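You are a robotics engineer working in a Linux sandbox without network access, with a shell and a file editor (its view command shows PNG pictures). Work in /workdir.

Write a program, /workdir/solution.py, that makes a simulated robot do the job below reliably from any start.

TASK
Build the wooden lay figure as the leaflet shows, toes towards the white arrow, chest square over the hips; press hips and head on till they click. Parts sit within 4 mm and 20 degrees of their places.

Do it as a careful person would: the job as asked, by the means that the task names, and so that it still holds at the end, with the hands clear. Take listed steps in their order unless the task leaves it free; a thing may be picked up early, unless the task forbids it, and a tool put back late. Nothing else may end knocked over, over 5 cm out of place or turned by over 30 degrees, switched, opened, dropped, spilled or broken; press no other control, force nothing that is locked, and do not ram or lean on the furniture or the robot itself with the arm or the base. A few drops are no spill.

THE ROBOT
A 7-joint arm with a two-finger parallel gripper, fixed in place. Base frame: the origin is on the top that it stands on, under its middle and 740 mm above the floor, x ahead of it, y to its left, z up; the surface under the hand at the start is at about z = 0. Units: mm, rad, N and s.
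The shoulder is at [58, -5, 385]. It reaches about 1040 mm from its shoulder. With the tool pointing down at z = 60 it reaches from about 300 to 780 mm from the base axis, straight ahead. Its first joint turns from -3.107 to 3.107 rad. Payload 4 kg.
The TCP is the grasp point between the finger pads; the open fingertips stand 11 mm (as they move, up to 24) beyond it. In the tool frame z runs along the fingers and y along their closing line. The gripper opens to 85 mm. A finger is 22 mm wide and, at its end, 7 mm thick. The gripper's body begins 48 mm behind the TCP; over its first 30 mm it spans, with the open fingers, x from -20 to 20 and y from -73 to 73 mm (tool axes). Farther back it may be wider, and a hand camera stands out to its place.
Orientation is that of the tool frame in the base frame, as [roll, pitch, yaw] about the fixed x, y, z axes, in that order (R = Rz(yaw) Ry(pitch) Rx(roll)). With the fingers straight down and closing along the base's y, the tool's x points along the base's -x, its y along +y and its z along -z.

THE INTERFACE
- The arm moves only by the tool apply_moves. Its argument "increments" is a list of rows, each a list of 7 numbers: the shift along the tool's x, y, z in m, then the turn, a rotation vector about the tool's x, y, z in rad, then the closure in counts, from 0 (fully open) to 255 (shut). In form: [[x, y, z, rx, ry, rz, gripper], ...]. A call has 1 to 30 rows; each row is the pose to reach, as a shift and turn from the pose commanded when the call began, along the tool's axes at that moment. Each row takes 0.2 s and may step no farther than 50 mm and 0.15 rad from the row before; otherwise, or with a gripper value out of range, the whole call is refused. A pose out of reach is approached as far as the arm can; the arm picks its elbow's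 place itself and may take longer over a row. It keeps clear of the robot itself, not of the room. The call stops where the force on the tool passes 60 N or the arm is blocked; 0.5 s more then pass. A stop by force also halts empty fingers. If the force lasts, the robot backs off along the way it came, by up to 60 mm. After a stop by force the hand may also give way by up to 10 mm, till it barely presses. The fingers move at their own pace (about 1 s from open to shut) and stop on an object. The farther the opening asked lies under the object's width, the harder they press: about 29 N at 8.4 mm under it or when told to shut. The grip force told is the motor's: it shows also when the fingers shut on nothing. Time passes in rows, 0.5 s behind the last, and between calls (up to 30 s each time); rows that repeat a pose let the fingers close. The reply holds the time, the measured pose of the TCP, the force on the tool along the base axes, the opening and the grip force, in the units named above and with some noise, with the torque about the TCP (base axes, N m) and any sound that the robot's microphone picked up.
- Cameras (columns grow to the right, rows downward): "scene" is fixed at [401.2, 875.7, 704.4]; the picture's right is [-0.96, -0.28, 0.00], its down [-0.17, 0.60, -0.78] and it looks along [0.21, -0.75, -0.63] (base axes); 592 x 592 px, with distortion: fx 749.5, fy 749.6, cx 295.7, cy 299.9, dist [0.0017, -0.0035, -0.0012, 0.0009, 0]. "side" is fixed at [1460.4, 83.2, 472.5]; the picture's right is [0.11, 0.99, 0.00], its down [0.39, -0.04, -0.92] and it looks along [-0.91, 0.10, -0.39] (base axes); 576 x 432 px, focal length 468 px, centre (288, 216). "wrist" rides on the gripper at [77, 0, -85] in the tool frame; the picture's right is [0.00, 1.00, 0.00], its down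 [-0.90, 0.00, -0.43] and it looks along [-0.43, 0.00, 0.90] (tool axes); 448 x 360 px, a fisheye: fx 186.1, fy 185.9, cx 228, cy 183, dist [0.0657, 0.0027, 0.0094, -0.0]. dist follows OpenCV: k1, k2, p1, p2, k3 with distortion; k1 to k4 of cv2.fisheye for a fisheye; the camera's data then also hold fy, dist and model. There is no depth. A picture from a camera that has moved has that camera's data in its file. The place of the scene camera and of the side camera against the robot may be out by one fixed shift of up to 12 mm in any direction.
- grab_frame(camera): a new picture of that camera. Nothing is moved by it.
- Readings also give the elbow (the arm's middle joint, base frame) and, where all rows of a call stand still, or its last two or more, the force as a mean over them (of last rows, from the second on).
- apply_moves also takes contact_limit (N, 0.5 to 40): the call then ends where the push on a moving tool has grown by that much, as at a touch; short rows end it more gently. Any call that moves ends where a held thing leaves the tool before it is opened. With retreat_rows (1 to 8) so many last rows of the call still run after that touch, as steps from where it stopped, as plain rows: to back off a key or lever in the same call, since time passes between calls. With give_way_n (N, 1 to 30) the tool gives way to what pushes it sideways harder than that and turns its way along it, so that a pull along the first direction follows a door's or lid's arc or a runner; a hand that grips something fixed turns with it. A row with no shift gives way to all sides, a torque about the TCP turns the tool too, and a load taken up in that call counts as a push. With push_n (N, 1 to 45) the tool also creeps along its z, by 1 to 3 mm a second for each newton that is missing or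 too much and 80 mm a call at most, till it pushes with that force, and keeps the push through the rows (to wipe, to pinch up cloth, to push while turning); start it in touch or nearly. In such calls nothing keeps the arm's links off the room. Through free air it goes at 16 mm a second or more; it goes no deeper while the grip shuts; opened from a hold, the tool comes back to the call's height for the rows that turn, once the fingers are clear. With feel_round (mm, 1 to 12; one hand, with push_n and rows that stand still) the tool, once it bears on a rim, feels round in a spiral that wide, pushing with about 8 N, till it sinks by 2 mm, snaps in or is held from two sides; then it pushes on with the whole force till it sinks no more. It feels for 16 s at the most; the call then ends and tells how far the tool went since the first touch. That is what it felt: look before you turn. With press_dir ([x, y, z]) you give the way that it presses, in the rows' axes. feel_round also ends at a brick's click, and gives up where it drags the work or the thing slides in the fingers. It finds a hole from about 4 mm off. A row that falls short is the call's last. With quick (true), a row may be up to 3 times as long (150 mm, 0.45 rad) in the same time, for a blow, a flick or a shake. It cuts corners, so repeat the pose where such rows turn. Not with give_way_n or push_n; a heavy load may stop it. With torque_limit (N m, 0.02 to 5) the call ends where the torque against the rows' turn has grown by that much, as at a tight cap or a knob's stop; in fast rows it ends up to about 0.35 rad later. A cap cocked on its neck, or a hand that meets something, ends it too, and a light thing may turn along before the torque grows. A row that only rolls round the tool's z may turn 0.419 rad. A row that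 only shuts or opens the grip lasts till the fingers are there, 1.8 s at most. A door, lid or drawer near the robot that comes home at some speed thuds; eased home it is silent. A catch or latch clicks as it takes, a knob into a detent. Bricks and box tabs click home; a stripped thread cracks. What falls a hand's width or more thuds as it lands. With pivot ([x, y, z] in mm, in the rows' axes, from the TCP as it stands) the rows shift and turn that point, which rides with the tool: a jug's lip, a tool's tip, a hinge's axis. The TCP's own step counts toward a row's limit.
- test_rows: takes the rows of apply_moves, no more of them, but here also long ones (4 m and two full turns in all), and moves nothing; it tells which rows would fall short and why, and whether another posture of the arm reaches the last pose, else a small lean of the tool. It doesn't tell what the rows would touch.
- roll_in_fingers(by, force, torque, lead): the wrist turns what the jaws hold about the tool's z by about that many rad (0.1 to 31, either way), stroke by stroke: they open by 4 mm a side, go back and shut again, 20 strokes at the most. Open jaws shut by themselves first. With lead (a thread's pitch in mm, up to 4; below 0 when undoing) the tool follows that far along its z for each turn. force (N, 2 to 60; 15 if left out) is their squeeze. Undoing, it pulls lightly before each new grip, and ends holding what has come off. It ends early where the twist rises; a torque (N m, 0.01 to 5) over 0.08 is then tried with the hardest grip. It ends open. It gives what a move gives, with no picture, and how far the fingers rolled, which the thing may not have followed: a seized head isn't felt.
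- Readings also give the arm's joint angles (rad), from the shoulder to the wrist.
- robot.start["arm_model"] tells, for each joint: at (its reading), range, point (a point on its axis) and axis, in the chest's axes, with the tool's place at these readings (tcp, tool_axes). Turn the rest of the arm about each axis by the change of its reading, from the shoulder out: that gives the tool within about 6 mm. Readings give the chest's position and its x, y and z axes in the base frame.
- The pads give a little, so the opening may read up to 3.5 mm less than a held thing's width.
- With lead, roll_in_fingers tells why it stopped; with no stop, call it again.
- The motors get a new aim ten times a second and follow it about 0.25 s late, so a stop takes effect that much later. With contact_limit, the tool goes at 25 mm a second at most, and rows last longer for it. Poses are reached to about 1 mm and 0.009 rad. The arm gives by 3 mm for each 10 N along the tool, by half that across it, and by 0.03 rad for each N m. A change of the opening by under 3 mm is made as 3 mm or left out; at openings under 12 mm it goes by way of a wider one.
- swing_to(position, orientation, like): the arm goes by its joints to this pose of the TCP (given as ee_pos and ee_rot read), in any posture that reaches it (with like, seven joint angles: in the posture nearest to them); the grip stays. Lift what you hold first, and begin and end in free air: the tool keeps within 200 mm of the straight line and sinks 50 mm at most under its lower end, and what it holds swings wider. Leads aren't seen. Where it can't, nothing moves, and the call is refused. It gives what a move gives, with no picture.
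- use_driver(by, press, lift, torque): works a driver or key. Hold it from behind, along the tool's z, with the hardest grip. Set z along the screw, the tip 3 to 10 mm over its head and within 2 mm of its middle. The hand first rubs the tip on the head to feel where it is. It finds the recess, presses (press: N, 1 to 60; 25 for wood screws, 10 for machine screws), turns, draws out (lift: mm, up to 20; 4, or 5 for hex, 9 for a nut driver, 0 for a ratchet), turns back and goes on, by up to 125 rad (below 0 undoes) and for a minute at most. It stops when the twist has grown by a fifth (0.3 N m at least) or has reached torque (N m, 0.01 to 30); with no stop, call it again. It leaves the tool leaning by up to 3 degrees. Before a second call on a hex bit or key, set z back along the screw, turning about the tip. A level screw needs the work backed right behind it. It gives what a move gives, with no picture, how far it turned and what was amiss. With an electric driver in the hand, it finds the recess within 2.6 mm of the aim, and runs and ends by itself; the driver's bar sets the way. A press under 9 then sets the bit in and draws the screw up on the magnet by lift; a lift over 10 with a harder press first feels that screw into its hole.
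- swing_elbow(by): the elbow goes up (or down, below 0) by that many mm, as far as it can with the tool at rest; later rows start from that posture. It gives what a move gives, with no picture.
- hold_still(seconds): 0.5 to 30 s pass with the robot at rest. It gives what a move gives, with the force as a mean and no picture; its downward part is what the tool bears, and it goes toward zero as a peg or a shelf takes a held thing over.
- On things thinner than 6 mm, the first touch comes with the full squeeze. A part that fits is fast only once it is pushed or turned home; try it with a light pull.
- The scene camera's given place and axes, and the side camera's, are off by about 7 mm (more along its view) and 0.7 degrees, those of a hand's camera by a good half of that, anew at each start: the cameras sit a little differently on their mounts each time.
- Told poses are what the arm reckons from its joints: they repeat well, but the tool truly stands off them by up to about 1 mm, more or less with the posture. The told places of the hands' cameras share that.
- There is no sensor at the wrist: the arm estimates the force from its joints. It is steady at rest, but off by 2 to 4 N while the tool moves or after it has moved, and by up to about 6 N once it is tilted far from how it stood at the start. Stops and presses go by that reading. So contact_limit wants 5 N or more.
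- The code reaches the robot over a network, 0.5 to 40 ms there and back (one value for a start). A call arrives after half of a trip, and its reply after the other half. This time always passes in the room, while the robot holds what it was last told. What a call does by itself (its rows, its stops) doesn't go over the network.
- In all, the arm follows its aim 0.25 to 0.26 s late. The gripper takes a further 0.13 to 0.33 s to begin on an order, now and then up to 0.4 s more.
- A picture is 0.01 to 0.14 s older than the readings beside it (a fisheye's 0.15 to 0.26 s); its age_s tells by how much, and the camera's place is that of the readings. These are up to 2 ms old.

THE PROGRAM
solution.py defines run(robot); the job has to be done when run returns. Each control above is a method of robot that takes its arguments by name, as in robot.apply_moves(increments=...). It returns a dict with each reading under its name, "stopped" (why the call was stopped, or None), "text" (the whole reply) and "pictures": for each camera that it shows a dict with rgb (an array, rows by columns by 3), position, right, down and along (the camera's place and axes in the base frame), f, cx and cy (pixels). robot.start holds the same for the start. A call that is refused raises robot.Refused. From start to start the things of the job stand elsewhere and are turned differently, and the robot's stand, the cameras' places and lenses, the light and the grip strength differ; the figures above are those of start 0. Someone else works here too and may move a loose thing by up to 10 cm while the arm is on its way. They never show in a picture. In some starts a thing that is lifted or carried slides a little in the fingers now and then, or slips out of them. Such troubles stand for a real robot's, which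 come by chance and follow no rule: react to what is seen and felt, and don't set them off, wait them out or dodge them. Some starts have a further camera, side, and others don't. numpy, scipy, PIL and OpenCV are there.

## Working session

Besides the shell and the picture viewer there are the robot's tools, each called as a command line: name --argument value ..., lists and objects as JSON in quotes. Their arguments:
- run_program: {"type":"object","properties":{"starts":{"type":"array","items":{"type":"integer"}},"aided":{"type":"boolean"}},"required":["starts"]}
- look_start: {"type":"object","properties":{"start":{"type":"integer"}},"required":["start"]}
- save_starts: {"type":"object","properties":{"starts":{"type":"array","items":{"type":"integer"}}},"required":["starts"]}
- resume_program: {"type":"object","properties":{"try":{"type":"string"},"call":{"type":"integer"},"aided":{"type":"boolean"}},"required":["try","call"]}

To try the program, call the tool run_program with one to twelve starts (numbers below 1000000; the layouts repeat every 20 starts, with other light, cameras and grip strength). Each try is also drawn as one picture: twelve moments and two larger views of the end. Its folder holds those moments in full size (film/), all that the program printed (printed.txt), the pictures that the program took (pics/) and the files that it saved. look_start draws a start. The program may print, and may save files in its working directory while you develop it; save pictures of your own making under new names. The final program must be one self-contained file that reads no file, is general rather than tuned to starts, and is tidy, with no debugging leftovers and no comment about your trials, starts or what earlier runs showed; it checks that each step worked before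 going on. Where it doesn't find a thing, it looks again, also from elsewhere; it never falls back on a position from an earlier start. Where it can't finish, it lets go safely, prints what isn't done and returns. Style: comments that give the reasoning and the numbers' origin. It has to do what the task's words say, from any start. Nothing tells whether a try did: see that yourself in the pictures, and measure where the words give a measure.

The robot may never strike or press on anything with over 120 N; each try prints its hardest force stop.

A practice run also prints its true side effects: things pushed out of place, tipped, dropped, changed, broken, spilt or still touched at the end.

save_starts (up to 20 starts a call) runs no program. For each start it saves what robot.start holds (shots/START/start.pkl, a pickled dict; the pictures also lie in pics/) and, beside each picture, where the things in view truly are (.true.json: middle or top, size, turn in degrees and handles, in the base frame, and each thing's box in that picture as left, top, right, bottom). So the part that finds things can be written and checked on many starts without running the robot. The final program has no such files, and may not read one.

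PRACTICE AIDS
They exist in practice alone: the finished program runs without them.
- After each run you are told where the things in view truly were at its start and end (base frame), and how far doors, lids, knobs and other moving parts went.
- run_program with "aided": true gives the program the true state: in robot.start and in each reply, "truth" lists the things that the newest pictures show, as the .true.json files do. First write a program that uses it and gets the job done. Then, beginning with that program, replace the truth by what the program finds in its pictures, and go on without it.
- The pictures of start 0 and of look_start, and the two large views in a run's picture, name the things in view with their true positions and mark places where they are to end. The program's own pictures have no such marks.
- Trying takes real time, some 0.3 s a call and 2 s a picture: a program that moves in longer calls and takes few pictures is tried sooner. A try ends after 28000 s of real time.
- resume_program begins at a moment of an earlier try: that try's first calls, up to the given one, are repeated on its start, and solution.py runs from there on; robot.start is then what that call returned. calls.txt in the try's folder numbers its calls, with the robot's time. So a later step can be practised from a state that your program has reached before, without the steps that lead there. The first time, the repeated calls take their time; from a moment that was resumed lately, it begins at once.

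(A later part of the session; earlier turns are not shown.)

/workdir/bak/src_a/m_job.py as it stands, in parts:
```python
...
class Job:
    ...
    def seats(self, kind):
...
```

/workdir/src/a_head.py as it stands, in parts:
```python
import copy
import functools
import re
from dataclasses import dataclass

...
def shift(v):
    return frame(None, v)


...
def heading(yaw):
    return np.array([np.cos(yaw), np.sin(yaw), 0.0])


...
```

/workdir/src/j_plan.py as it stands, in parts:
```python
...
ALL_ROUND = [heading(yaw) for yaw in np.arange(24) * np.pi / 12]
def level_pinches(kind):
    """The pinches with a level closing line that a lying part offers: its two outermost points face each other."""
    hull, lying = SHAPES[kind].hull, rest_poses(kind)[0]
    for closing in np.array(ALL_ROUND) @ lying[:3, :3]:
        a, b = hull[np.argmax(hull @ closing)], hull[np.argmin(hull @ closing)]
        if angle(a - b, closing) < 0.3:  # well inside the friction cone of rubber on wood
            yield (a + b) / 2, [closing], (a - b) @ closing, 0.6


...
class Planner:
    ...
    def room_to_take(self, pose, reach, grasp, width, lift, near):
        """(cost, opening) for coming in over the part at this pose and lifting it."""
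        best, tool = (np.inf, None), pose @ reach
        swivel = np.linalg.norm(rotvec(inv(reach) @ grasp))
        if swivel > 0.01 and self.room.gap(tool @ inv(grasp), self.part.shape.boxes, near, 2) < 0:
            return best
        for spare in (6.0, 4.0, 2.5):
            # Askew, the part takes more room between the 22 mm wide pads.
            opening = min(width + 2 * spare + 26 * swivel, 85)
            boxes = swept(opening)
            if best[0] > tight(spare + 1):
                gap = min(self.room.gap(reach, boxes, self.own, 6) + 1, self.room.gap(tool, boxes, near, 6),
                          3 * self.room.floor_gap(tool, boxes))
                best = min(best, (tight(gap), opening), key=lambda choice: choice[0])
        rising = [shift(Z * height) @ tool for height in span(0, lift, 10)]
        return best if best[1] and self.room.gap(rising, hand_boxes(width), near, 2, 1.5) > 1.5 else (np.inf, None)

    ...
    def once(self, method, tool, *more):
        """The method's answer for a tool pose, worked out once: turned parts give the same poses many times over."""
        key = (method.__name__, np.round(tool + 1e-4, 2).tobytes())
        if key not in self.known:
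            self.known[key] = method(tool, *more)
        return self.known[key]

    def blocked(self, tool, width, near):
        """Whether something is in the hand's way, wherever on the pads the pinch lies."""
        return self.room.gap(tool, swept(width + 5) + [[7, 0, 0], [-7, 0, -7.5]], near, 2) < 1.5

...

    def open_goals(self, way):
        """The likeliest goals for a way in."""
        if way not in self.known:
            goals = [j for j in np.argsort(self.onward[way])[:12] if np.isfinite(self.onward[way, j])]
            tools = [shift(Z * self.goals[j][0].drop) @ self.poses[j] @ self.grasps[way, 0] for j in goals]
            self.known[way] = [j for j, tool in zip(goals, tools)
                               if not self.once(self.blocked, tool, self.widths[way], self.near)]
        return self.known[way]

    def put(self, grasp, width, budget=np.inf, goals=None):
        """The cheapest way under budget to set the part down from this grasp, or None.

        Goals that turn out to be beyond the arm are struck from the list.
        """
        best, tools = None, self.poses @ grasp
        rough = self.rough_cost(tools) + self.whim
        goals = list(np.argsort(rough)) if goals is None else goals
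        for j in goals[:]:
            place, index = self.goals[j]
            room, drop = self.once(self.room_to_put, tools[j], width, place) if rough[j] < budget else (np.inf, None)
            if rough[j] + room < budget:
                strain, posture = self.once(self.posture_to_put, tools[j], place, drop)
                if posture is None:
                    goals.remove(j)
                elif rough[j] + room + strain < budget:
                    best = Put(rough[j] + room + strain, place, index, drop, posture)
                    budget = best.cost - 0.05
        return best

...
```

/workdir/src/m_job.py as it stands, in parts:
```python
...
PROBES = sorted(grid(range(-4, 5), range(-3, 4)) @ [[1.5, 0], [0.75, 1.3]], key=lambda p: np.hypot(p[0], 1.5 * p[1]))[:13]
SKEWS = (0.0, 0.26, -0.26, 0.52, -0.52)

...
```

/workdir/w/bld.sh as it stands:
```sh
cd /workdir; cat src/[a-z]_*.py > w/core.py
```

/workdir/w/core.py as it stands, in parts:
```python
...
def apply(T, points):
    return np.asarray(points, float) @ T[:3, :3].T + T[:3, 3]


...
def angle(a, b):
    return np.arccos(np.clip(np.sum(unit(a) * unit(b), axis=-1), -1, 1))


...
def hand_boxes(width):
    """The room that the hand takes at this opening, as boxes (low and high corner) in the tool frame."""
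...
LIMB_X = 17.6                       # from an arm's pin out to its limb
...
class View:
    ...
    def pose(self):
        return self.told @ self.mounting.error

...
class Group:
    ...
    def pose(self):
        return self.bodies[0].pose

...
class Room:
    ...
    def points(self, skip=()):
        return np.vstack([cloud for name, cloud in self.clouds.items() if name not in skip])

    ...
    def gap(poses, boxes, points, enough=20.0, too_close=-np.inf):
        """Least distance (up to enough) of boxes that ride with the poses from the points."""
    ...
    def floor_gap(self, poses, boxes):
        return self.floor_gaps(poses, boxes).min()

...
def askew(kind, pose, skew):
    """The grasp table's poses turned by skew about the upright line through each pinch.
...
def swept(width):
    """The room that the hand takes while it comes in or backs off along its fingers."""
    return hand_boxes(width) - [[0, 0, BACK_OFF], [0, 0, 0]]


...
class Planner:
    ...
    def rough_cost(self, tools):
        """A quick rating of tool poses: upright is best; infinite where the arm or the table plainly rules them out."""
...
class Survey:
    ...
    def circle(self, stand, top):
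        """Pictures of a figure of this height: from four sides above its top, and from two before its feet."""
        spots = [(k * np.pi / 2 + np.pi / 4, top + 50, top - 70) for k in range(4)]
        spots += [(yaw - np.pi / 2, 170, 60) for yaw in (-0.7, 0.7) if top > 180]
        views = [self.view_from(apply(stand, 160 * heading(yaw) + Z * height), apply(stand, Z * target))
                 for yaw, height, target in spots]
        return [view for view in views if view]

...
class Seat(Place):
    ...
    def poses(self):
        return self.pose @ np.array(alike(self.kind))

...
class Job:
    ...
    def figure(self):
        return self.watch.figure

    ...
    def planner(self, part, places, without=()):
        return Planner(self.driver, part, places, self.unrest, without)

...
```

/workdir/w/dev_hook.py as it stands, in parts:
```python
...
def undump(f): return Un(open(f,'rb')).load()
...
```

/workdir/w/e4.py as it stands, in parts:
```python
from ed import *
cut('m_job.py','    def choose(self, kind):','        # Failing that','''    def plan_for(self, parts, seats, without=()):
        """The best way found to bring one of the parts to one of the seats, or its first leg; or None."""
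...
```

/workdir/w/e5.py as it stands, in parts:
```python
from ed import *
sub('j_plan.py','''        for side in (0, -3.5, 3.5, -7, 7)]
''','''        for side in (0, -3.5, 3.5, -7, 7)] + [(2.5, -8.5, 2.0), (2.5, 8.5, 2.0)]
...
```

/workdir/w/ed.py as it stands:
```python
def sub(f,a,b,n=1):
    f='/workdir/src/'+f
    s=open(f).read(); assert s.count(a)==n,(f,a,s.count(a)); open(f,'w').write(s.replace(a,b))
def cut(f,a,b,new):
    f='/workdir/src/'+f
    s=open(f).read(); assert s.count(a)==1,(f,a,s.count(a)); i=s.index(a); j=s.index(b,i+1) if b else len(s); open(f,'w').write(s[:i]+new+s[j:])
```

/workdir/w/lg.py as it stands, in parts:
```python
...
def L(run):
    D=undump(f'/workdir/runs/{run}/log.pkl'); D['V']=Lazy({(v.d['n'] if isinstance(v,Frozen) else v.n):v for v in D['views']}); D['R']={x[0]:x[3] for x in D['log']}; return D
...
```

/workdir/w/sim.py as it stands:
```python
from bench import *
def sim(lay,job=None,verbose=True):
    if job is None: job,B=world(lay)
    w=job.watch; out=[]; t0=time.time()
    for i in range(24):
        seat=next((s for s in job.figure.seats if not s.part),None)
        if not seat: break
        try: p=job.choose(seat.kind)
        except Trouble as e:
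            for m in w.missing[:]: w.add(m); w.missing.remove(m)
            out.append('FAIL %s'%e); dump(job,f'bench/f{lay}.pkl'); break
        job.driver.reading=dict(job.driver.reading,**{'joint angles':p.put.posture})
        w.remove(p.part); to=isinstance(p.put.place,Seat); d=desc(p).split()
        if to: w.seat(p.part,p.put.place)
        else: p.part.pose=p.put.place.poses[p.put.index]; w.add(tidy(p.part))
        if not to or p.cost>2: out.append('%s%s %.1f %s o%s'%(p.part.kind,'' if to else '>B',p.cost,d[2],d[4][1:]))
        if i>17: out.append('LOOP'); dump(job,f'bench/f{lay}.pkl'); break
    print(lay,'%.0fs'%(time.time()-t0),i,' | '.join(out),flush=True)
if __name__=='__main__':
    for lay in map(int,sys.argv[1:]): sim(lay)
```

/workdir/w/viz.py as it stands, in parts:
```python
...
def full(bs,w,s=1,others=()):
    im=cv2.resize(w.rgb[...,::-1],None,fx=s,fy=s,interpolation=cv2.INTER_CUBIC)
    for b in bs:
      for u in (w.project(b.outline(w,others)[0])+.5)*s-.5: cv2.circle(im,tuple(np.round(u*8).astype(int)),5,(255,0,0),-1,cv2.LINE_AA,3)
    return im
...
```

```bash
cd /workdir; cat w/why.py; cat w/t11.py; cat w/ed.py; cat src/l_figure.py
```

```text
from bench import *
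from collections import Counter
def why(job,p,skew=0,wo=()):
    pl=job.planner(p,job.figure.seats[:1],wo); G=askew(p.kind,p.pose,skew); tools=p.pose@G[:,0]
    print(p.kind,p.middle,'r %.0f'%np.hypot(*p.middle[:2]),'local',apply(inv(job.room.board.pose),p.middle),'up',p.pose[2,:3],'zaxis',p.pose[:3,2],'cover',[c.kind for c in job.cover(p)])
    reach=np.linalg.norm(tools[:,:3,3]-pl.kin.wrist*tools[:,:3,2]-pl.kin.points[1],axis=1)/(pl.kin.upper+pl.kin.fore)
    r=pl.rough_cost(tools); C=Counter(); ex={}
    near=job.room.around(pl.points,[p.middle])
    for i in np.flatnonzero(np.isfinite(r)):
        w=pl.widths[i]; fl=pl.floor_cost(p.pose@G[i],w)
        if not np.isfinite(fl).any(): k='floor'
        elif pl.blocked(tools[i],w,near): k='blocked '+' '.join(x.split(':')[0] for x in blockers(job.driver,tools[i],w+5,[p]).split()[:-1])
        else:
            k='noroom'
            for pad in np.argsort(fl+pl.costs[i])[:8]:
                if not np.isfinite(fl[pad]): break
                room,o=pl.room_to_take(p.pose,G[i,pad],pl.grasps[i,pad],w,HOVER,near); t=p.pose@G[i,pad]
                if o: k='ok' if pl.posture_for([t@shift(-BACK_OFF*Z),t,shift(Z*HOVER)@t])[1] is not None else 'posture'; break
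                k='noroom own%d '%(job.room.gap(G[i,pad],swept(w+5),pl.own,6)<.5)+' '.join(x.split(':')[0] for x in blockers(job.driver,t,w+5,[p]).split()[:-1])
        C[k,int(w)]+=1; ex[k,int(w)]='L%d s%.3f'%(np.degrees(angle(tools[i,:3,2],-Z)),reach[i])
    print('  ways',np.isfinite(r).sum(),'; '.join('%s w%d x%d %s'%(*k,n,ex[k]) for k,n in sorted(C.items())))
if __name__=='__main__':
  for a in sys.argv[1:]:
    lay,kind=a.split(':'); job=undump(f'bench/f{lay}.pkl') if lay[0]!='s' else world(int(lay[1:]))[0]
    for p in job.watch.loose:
        if p.kind==kind:
            for sk in SKEWS: why(job,p,sk,job.watch.loose)
from bench import *
rng=np.random.default_rng(0)
def explore(lay,kind):
    job=undump(f'bench/f{lay}.pkl'); p=[p for p in job.watch.loose if p.kind==kind][0]
    pl=job.planner(p,job.figure.seats[:1]); pts=job.room.points([p]+job.watch.loose); near=job.room.around(pts,[p.middle]); res=[]; hull=p.shape.hull
    for _ in range(60000):
        if kind=='arm':
            z,w=[(-13,14.4),(-33,12.6),(-53,12),(-83,11)][rng.integers(4)]; c=heading(rng.random()*6.283); mid=np.array([LIMB_X,0,z])
        else:
            c=unit(rng.normal(size=3)); a,b=hull[np.argmax(hull@c)],hull[np.argmin(hull@c)]
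            if angle(a-b,c)>.3: continue
            mid,w=(a+b)/2,(a-b)@c
        depth,side=rng.uniform(2.5,8),rng.uniform(-8,8)
        g=axes(c,np.cross(c,Z),mid)@turn(Y*rng.random()*6.283)@shift([side,0,depth-finger_tip(w)]); t=p.pose@g
        if not np.isfinite(pl.rough_cost(t)): continue
        fl=job.room.floor_gap(t,swept(w+5))
        if fl<0.5: continue
        gap=job.room.gap(t,swept(w+5),near,15)
        res.append((min(gap,3*fl),gap,fl,w,depth,side,t))
    res.sort(key=lambda r:-r[0])
    for r in res[:10]:
        t=r[-1]; q=pl.posture_for([t@shift(-BACK_OFF*Z),t,shift(Z*HOVER)@t])
        print(np.round(r[:-1],1),'L%d tilt %d'%(np.degrees(angle(t[:3,2],-Z)),np.degrees(np.arcsin(t[2,1]))),'y',inv(job.room.board.pose)[:3,:3]@t[:3,1],'z',inv(job.room.board.pose)[:3,:3]@t[:3,2],'rough %.1f'%pl.rough_cost(t),q[0])
explore(2,'head'); print(); explore(10,'arm')
def sub(f,a,b,n=1):
    f='/workdir/src/'+f
    s=open(f).read(); assert s.count(a)==n,(f,a,s.count(a)); open(f,'w').write(s.replace(a,b))
def cut(f,a,b,new):
    f='/workdir/src/'+f
    s=open(f).read(); assert s.count(a)==1,(f,a,s.count(a)); i=s.index(a); j=s.index(b,i+1) if b else len(s); open(f,'w').write(s[:i]+new+s[j:])
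# --------------------------------------------------------------------------
# The figure
# --------------------------------------------------------------------------

PLAY = 0.5  # mm that a part can shift on its rod


class Seat(Place):
    """A place in the figure, given in the frame of the body whose rod or hole makes it.

    twist is how far a part may be turned in it: by as much as moves the far side of what it
    carries by 2 mm, half of what the task allows.
    """

    def __init__(self, figure, kind, carrier, local, depth, drop, twist=np.pi):
        self.figure, self.kind, self.carrier, self.local = figure, kind, carrier, local
        self.depth, self.drop, self.twist = depth, drop, twist
        # An arm's limb hangs beside the chest, so a swing must end with all of it above the chest.
        self.hover = max(depth + HOVER, 15 - SHAPES[kind].hull[:, 2].min())
        self.part, self.mended = None, 0
        self.clicks, self.clicked = kind in ("hips", "head"), False
        self.aside, self.high, self.turned = np.zeros(2), 0.0, 0.0  # how the part sits here

    @property
    def pose(self):
        return self.figure.body(self.carrier).pose @ self.local

    @property
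    def poses(self):
        return self.pose @ np.array(alike(self.kind))

    def sitting(self, high, turned):
        """The pose of a part that sits this high and this far turned. An arm's weight tips it by its pin's play."""
        tipped = turn(Y * 0.035, -11 * Z) if self.kind == "arm" else np.eye(4)
        return self.pose @ shift([*self.aside, high]) @ turn(Z * turned) @ tipped

    def record(self, pose, high):
        """Keep what can be true of a fitted pose: the part can only turn on its rod, and shift by its play."""
        off = inv(self.pose) @ nearest_alike(self.kind, pose, self.pose)
        aside = apply(off, mouth(self.kind) / 2)[:2]
        self.aside, self.high = aside / max(1, np.linalg.norm(aside) / PLAY), high
        self.turned = 0.0 if self.kind == "hips" else rotvec(off)[2]

    def sits_well(self):
        return self.high < 2.5 and abs(self.turned) < self.twist and self.clicked == self.clicks


class Figure:
    """The stand, and the seats in the order of the leaflet with what sits in them."""

    def __init__(self, stand):
        self.stand = stand
        legs = [X * x for x in (-LEG_X, LEG_X)]
        # Heights add up the parts' lengths; a depth is what then is left of the rod (or the pin's length).
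        self.seats = [Seat(self, *row) for row in (
            *[("shin", "stand", shift(leg + DISC_TOP * Z), 125, 4, 0.18) for leg in legs],
            *[("thigh", "stand", shift(leg + 87 * Z), 63, 4) for leg in legs],
            ("hips", "stand", shift(143 * Z), 7, 0),
            ("ball", "hips", shift(28 * Z), 74, 8),
            ("chest", "hips", shift(44 * Z), 58, 4, 0.06),
            *[("arm", "chest", turn(Z * yaw) @ shift([SHOULDER_X, 0, 50]), 22, 12, 0.13) for yaw in (0, np.pi)],
            ("head", "hips", shift(94 * Z), 8, 0))]

    @property
    def filled(self):
        return [seat for seat in self.seats if seat.part]

    @property
    def bodies(self):
        return [self.stand] + [seat.part for seat in self.filled]

    def body(self, kind):
        return next(body for body in self.bodies if body.kind == kind)

    def vacant(self, kind):
        """The empty seats for a kind of part whose rod or hole is there."""
        kinds = [body.kind for body in self.bodies]
        return [seat for seat in self.seats if seat.kind == kind and not seat.part and seat.carrier in kinds]

    def arrange(self):
        """Put each seated part where its seat has it; the arms go with the chest."""
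        for seat in self.filled:
            seat.part.pose = seat.sitting(seat.high, seat.turned)

    def follow(self, views, others):
        """Fit the figure as a whole to the pictures, since the stand is loose; tells whether it was found."""
        group = Group(self.bodies)
        before, best = group.pose, (0.5, None)
        for reaches, doubt in (((4, 3, 2, 2), (1.5, 0.01)), ((12, 8, 5, 3, 2, 2), (8, 0.1))):
            group.pose = before
            match = fit([group], views, others, reaches, doubt, upright)[0]
            note(" follow", len(views), match, group.seen, *gap6(before, group.pose))
            if group.seen < 60:  # too little of it shows to tell
                best = (1.0, before)
            elif match > best[0]:
                best = (match + 0.05, group.pose)
            if best[0] > 0.85:
                break
        group.pose = before if best[1] is None else axes(best[1][:3, 1], Z, best[1][:3, 3])
        return best[1] is not None

    def examine(self, seat, views, others, highest=0.0):
        """Fit the part in a seat, where it may have turned or hung up as high as highest; gives the best fit."""
        def tried(high, turned):
            part = Body(seat.kind, seat.sitting(high, turned))
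            part.match = fit([part], views, others, (4, 3, 2, 2), (0.6, 0.1), threaded(part.pose))[0]
            # What shows counts for or against a pose; hanging up is rare, so it needs the clearer case.
            part.high, part.worth = high, (part.match - 0.5 - 0.06 * (high > 0)) * np.sqrt(min(part.seen, 100))
            return part

        others = [other for other in others if other is not seat.part]
        ways = [tried(high, seat.turned) for high in {0.0, seat.high}]
        if highest > 2.5 or max(way.match for way in ways) < 0.8:
            ways += [tried(high, seat.turned) for high in np.arange(3, max(highest, min(seat.depth, 24)) + 1, 3)]
        best = max(ways, key=lambda way: way.worth)
        if best.match < 0.8 and seat.twist < np.pi:
            ways += [tried(high, turned) for high in {0.0, best.high} for turned in np.linspace(-1.2, 1.2, 9)]
        best = max(ways, key=lambda way: way.worth)
        if best.match > 0.6 and best.seen > 30:
            seat.record(best.pose, best.high)
            self.arrange()
        note("  exam", seat.kind, len(views), len(ways), best.match, best.seen, seat.aside, seat.high, np.degrees(seat.turned))
        return best


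def threaded(pose):
    """A hold for fit: the part keeps this pose's lean and height, which pictures from above tell badly."""
    def hold(body):
        lean = np.column_stack([np.eye(6)[3:5], np.cross(body.pose[:3, 2], pose[:3, 2])[:2]]) / 0.01
        return np.vstack([lean, np.append(np.eye(6)[2], pose[2, 3] - body.pose[2, 3]) / 0.3])
    return hold
```

```bash
cd /workdir; export OMP_NUM_THREADS=1 OPENBLAS_NUM_THREADS=1; cp -r src bak/src_016; cd w; cat > /tmp/e.py <<'E'
from ed import *
sub('a_head.py','import functools\n','import functools\nimport itertools\n')
cut('j_plan.py','    def open_goals','    def put(','''    def open_goals(self, way):
        """The twelve likeliest goals at which the hand has room when it holds the part by this way in."""
        def is_open(j):
            tool = shift(Z * self.goals[j][0].drop) @ self.poses[j] @ self.grasps[way, 0]
            return np.isfinite(self.onward[way, j]) and not self.once(self.blocked, tool, self.widths[way], self.near)

        if way not in self.known:
            self.known[way] = list(itertools.islice(filter(is_open, np.argsort(self.onward[way])), 12))
        return self.known[way]

''')
sub('j_plan.py','[[7, 0, 0], [-7, 0, -7.5]]','[[8.5, 0, 0], [-8.5, 0, -8.5]]')
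sub('j_plan.py','''        for spare in (6.0, 4.0, 2.5):
            # Askew, the part takes more room between the 22 mm wide pads.
            opening = min(width + 2 * spare + 26 * swivel, 85)
''','''        # Askew, the part takes more room between the 22 mm wide pads.
        for spare in (6.0, 4.0, 2.5) + (8.5, 11.0) * (swivel > 0.01):
            opening = min(width + 2 * spare, 85)
''')
sub('j_plan.py','(swivel > 0.01):','int(swivel > 0.01):')
sub('j_plan.py','    for closing in np.array(ALL_ROUND) @ lying[:3, :3]:\n','    for closing in [heading(yaw) @ lying[:3, :3] for yaw in np.arange(48) * np.pi / 24]:\n')
E
python /tmp/e.py; sh bld.sh; (python sim.py 2 14 > /tmp/a.txt &  python sim.py 10 > /tmp/b.txt; wait); cat /tmp/a.txt /tmp/b.txt
```

```text
2 59s 15 shin>B 0.6 L6,7 o30-18 | thigh>B 2.3 L37,47 o34-22 | hips>B 2.0 L3,1 o64-52 | arm>B 4.8 L8,8 o40-28 | arm 3.3 L58,30 o40-28 | arm>B 6.5 L37,38 o20-12 | arm 3.3 L58,30 o40-28 | FAIL there is no way to take the head
14 52s 13 thigh>B 2.3 L22,62 o34-22 | thigh>B 5.6 L37,48 o34-22 | thigh 2.7 L32,52 o34-22 | arm 3.7 L58,30 o40-28 | arm>B 5.0 L3,1 o40-28 | arm 3.6 L58,29 o40-28 | head 3.0 L23,59 o40-28
10 31s 10 shin>B 2.2 L4,1 o30-18 | arm>B 4.9 L1,1 o24-12 | arm 3.3 L43,45 o40-28 | FAIL there is no way to take the armTraceback (most recent call last):
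  File "/tmp/e.py", line 1, in <module>
    from ed import *
ModuleNotFoundError: No module named 'ed'
```

```bash
cd /workdir/w; export OMP_NUM_THREADS=1 OPENBLAS_NUM_THREADS=1 PYTHONPATH=/workdir/w; sed -i "/sub('j_plan.py','(swivel > 0.01):'/d; s/(8.5, 11.0) \* (swivel > 0.01)/(8.5, 11.0) * int(swivel > 0.01)/" /tmp/e.py; python /tmp/e.py && sh bld.sh && (python sim.py 2 > /tmp/a.txt &  python sim.py 10 14 > /tmp/b.txt; wait); cat /tmp/a.txt /tmp/b.txt
```

```text
Traceback (most recent call last):
  File "/workdir/w/sim.py", line 1, in <module>
    from bench import *
  File "/workdir/w/bench.py", line 1, in <module>
    from lg import *
  File "/workdir/w/lg.py", line 2, in <module>
    exec(open('/workdir/w/core.py').read()); exec(open('/workdir/w/dev_hook.py').read())
    ~~~~^^^^^^^^^^^^^^^^^^^^^^^^^^^^^^^^^^^
  File "<string>", line 7, in <module>
ModuleNotFoundError: No module named 'cv2'
Traceback (most recent call last):
  File "/workdir/w/sim.py", line 1, in <module>
    from bench import *
  File "/workdir/w/bench.py", line 1, in <module>
    from lg import *
  File "/workdir/w/lg.py", line 2, in <module>
    exec(open('/workdir/w/core.py').read()); exec(open('/workdir/w/dev_hook.py').read())
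    ~~~~^^^^^^^^^^^^^^^^^^^^^^^^^^^^^^^^^^^
  File "<string>", line 7, in <module>
ModuleNotFoundError: No module named 'cv2'
```

```bash
cd /workdir/w; export OMP_NUM_THREADS=1 OPENBLAS_NUM_THREADS=1; (python sim.py 2 > /tmp/a.txt &  python sim.py 10 14 > /tmp/b.txt; wait); cat /tmp/a.txt /tmp/b.txt
```

```text
2 52s 16 shin>B 0.6 L6,7 o30-18 | hips>B 2.0 L3,1 o64-52 | arm>B 4.8 L8,8 o40-28 | arm 3.3 L58,30 o40-28 | arm>B 6.5 L37,38 o20-12 | arm 3.3 L58,30 o40-28 | head>B 2.9 L47,47 o56-44
10 32s 10 shin>B 2.2 L4,1 o30-18 | arm>B 4.9 L1,1 o24-12 | arm 3.3 L43,45 o40-28 | FAIL there is no way to take the arm
14 20s 11 arm 3.7 L58,30 o40-28 | arm>B 5.0 L3,1 o40-28 | arm 3.6 L58,29 o40-28 | head 3.0 L23,59 o40-28
```

```bash
cd /workdir/w; export OMP_NUM_THREADS=1 OPENBLAS_NUM_THREADS=1; python why.py 10:arm; sed -i "s/^explore(2,'head'); print(); //" t11.py; python t11.py
```

```text
arm [466.64 714.47   6.69] r 853 local [345.37  20.2    7.42] up [-0.   -1.    0.04] zaxis [1.   0.08 0.04] cover []
  ways 56 blocked holder head w33 x4 L37 s0.958; blocked holder rim head w33 x1 L52 s0.923; blocked rim cloth w11 x4 L39 s0.977; blocked rim cloth w12 x1 L47 s0.984; floor w11 x14 L17 s0.949; floor w12 x22 L17 s0.971; floor w14 x10 L22 s0.973
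arm [466.64 714.47   6.69] r 853 local [345.37  20.2    7.42] up [-0.   -1.    0.04] zaxis [1.   0.08 0.04] cover []
  ways 82 blocked holder rim w12 x14 L24 s0.977; blocked holder rim cloth w11 x2 L24 s0.960; blocked holder rim head w14 x6 L32 s0.972; blocked holder rim head w28 x4 L39 s0.968; blocked rim w11 x6 L32 s0.933; floor w11 x14 L56 s0.954; floor w12 x25 L56 s0.963; floor w14 x11 L56 s0.978
arm [466.64 714.47   6.69] r 853 local [345.37  20.2    7.42] up [-0.   -1.    0.04] zaxis [1.   0.08 0.04] cover []
  ways 38 blocked holder head w33 x6 L30 s0.958; blocked holder rim head w33 x1 L52 s0.872; floor w11 x13 L17 s0.955; floor w12 x18 L17 s0.975
arm [466.64 714.47   6.69] r 853 local [345.37  20.2    7.42] up [-0.   -1.    0.04] zaxis [1.   0.08 0.04] cover []
  ways 104 blocked holder rim w11 x10 L17 s0.971; blocked holder rim w12 x10 L24 s0.947; blocked holder rim head w12 x6 L24 s0.960; blocked holder rim head w14 x8 L24 s0.974; blocked holder rim head w28 x6 L32 s0.956; floor w11 x18 L56 s0.873; floor w12 x32 L56 s0.883; floor w14 x14 L56 s0.901
arm [466.64 714.47   6.69] r 853 local [345.37  20.2    7.42] up [-0.   -1.    0.04] zaxis [1.   0.08 0.04] cover []
  ways 17 blocked holder head w33 x7 L30 s0.947; floor w11 x10 L17 s0.971
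[-11.4 -11.4   0.8  14.4   3.8   6.8] L48 tilt -4 y [-0.99 -0.09 -0.09] z [ 0.12 -0.74 -0.66] rough 1.0 0.2033076664351991
```

```bash
cd /workdir/w; export OMP_NUM_THREADS=1 OPENBLAS_NUM_THREADS=1; python - <<'E'
from bench import *
job=undump('bench/f10.pkl'); p=[p for p in job.watch.loose if p.kind=='arm'][0]
B=inv(job.room.board.pose)
img=np.full((800,800,3),255,np.uint8)
def px(P): L=apply(B,P); return np.c_[(L[:,0]-180)*3,400-(L[:,1]-20)*3].astype(int),L[:,2]
for k,c in job.room.clouds.items():
    col={'rim':(0,0,0),'cloth':(255,150,0)}.get(k,(0,0,255) if k is p else (0,150,0))
    for x,y in px(c)[0]: cv2.circle(img,(int(x),int(y)),1,col,-1)
a=px(np.array([p.middle,p.middle*[.9,.9,1]]))[0]; cv2.arrowedLine(img,tuple(map(int,a[0])),tuple(map(int,a[1])),(255,0,255),2)
cv2.imwrite('a.png',img)
print(apply(B,apply(p.pose,[[LIMB_X,0,z] for z in (0,-13,-53,-83)])), job.room.clouds['cloth'][:,2].max())
E
```

```text
[[341.09 -21.83   8.86]
 [340.    -8.88   8.4 ]
 [336.63  30.95   6.99]
 [334.11  60.82   5.93]] 71.2878753363216
```

View /workdir/w/a.png

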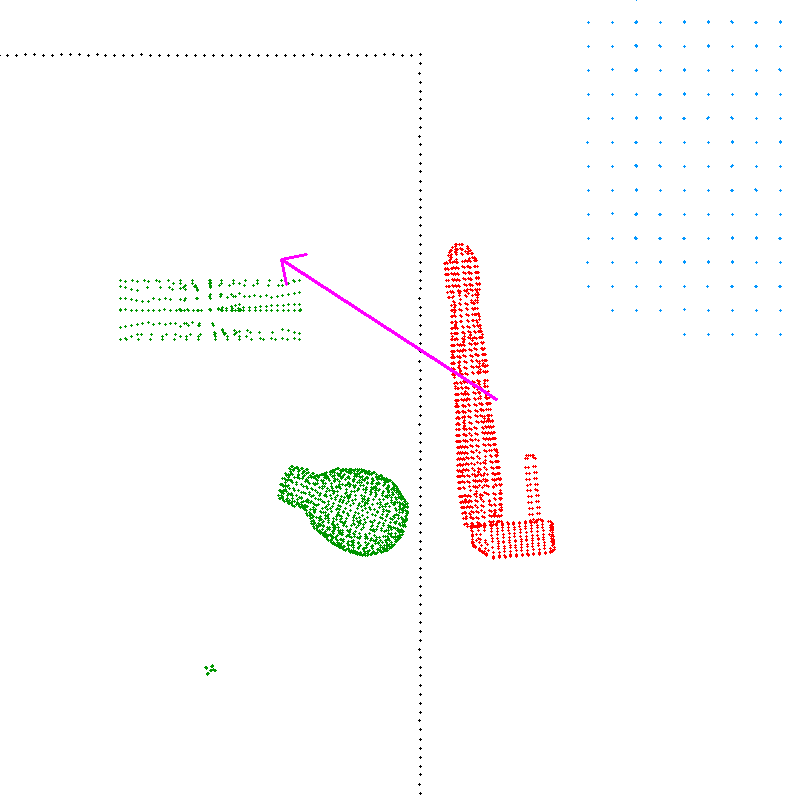

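```bash
cd /workdir/w; export OMP_NUM_THREADS=1 OPENBLAS_NUM_THREADS=1; python - <<'E'
from bench import *
job=undump('bench/f10.pkl'); p=[p for p in job.watch.loose if p.kind=='arm'][0]
pl=job.planner(p,job.figure.seats[:1],job.watch.loose); B=inv(job.room.board.pose)
print(pl.kin.points[1],apply(B,[pl.kin.points[1]]))
H=job.room.clouds[job.watch.survey.holder]
for sk in (0,-.26,-.52):
  G=askew('arm',p.pose,sk); tools=p.pose@G[:,0]; r=pl.rough_cost(tools)
  for i in np.flatnonzero(np.isfinite(r)&(pl.widths>30)):
    t=p.pose@G[i,10]; bx=swept(38); hb=hand_boxes(38)
    g=[job.room.gap(t,b[None],H) for b in bx]; g2=job.room.gap(t,hb,H)
    print(sk,'L%d'%np.degrees(angle(t[:3,2],-Z)),'x',B[:3,:3]@t[:3,0],apply(B,[t[:3,3]]),np.argmin(g),'%.1f unswept %.1f'%(min(g),g2),'floor %.1f'%job.room.floor_gap(t,bx),'rim %.1f'%job.room.gap(t,bx,job.room.clouds['rim']))
print(hand_boxes(38).reshape(-1,6))
E
```

```text
[ 64.8   -2.41 384.6 ] [[-373.61  418.73  384.86]]
0 L37 x [0.79 0.09 0.61] [[347.06 -15.3   23.09]] 8 -2.2 unswept -2.0 floor -3.1 rim 16.2
0 L45 x [0.7  0.08 0.71] [[345.29 -15.5   21.52]] 8 -2.1 unswept -2.1 floor -3.8 rim 11.9
0 L52 x [0.6  0.08 0.79] [[343.74 -15.7   19.73]] 8 -1.0 unswept -1.0 floor -4.3 rim 7.4
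0 L45 x [-0.7  -0.08 -0.71] [[345.29 -15.5   21.52]] 3 -2.1 unswept -2.1 floor -3.8 rim 11.9
0 L37 x [-0.79 -0.09 -0.61] [[347.06 -15.3   23.09]] 3 -2.2 unswept -2.0 floor -3.1 rim 16.2
-0.26 L30 x [ 0.85 -0.13  0.5 ] [[349.28 -12.74  24.42]] 10 -5.9 unswept -5.9 floor -2.3 rim 17.9
-0.26 L37 x [ 0.78 -0.12  0.61] [[347.33 -12.44  23.1 ]] 8 -12.3 unswept -9.0 floor -3.1 rim 15.6
-0.26 L45 x [ 0.7  -0.1   0.71] [[345.57 -12.18  21.53]] 8 -19.7 unswept -12.6 floor -3.8 rim 12.9
-0.26 L52 x [ 0.6  -0.08  0.79] [[344.02 -11.97  19.74]] 8 -19.9 unswept -14.5 floor -4.3 rim 8.6
-0.26 L45 x [-0.7   0.1  -0.71] [[345.57 -12.18  21.53]] 3 -19.7 unswept -12.6 floor -3.8 rim 12.9
-0.26 L37 x [-0.78  0.12 -0.61] [[347.33 -12.44  23.1 ]] 13 -15.0 unswept -15.0 floor -3.1 rim 15.6
-0.26 L30 x [-0.85  0.13 -0.5 ] [[349.28 -12.74  24.42]] 13 -6.8 unswept -6.8 floor -2.3 rim 17.9
-0.52 L30 x [ 0.79 -0.35  0.5 ] [[350.14 -10.54  24.43]] 11 -12.3 unswept -9.3 floor -2.3 rim 12.6
-0.52 L37 x [ 0.73 -0.32  0.61] [[348.33  -9.75  23.11]] 10 -26.7 unswept -26.7 floor -3.1 rim 10.5
-0.52 L45 x [ 0.65 -0.28  0.71] [[346.69  -9.05  21.55]] 10 -34.2 unswept -34.2 floor -3.8 rim 8.4
-0.52 L52 x [ 0.56 -0.23  0.79] [[345.25  -8.44  19.76]] 10 -40.2 unswept -39.2 floor -4.3 rim 6.1
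-0.52 L45 x [-0.65  0.28 -0.71] [[346.69  -9.05  21.55]] 10 -34.2 unswept -34.2 floor -3.8 rim 8.4
-0.52 L37 x [-0.73  0.32 -0.61] [[348.33  -9.75  23.11]] 10 -26.7 unswept -26.7 floor -3.1 rim 10.5
-0.52 L30 x [-0.79  0.35 -0.5 ] [[350.14 -10.54  24.43]] 12 -16.8 unswept -16.7 floor -2.3 rim 12.6
[[ -11.     19.      2.58   11.     26.5    22.58]
 [ -11.     19.    -15.42   11.     32.      2.58]
 [ -14.     19.    -29.42   14.     45.    -15.42]
 [ -20.      0.   -105.     20.     60.    -48.  ]
 [ -20.      9.5   -48.     20.     50.    -25.42]
 [ -11.    -26.5     2.58   11.    -19.     22.58]
 [ -11.    -32.    -15.42   11.    -19.      2.58]
 [ -14.    -45.    -29.42   14.    -19.    -15.42]
 [ -20.    -60.   -105.     20.      0.    -48.  ]
 [ -20.    -50.    -48.     20.     -9.5   -25.42]
 [ -41.    -41.   -175.     41.     41.    -74.  ]
 [ -60.    -20.   -112.    -35.     20.    -64.  ]
 [  35.    -17.   -120.    100.     17.    -80.  ]
 [  35.    -47.   -185.     80.     47.   -135.  ]]
```

```bash
cd /workdir/w; export OMP_NUM_THREADS=1 OPENBLAS_NUM_THREADS=1; python - <<'E'
from ed import *
sub('m_job.py','SKEWS = (0.0, 0.26, -0.26, 0.52, -0.52)','SKEWS = (0.0, 0.13, -0.13, 0.26, -0.26, 0.52, -0.52)')
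E
sh bld.sh; python sim.py 10; python why.py 10:arm | sed -n 3,4p
```

```text
10 42s 14 shin>B 2.2 L4,1 o30-18 | arm>B 4.9 L1,1 o24-12 | arm 3.3 L43,45 o40-28 | arm>B 3.5 L30,30 o50-33skew7 | arm 4.0 L13,75 o40-28 | head>B 4.0 L26,26 o40-28
arm [466.64 714.47   6.69] r 853 local [345.37  20.2    7.42] up [-0.   -1.    0.04] zaxis [1.   0.08 0.04] cover []
  ways 75 blocked holder rim w12 x6 L32 s0.984; blocked holder rim cloth w11 x2 L24 s0.980; blocked holder rim cloth w12 x4 L32 s0.973; blocked holder rim cloth head w28 x2 L54 s0.977; blocked holder rim head w14 x3 L39 s0.976; blocked rim w11 x2 L54 s0.933; blocked rim cloth w11 x4 L32 s0.959; blocked rim cloth w12 x2 L54 s0.943; floor w11 x12 L17 s0.950; floor w12 x22 L17 s0.972; floor w14 x10 L22 s0.969; noroom own0  w33 x2 L37 s0.982; noroom own0 head w33 x2 L45 s0.966; noroom own1 head w33 x1 L52 s0.957; noroom own1 holder rim head w14 x1 L54 s0.959
```

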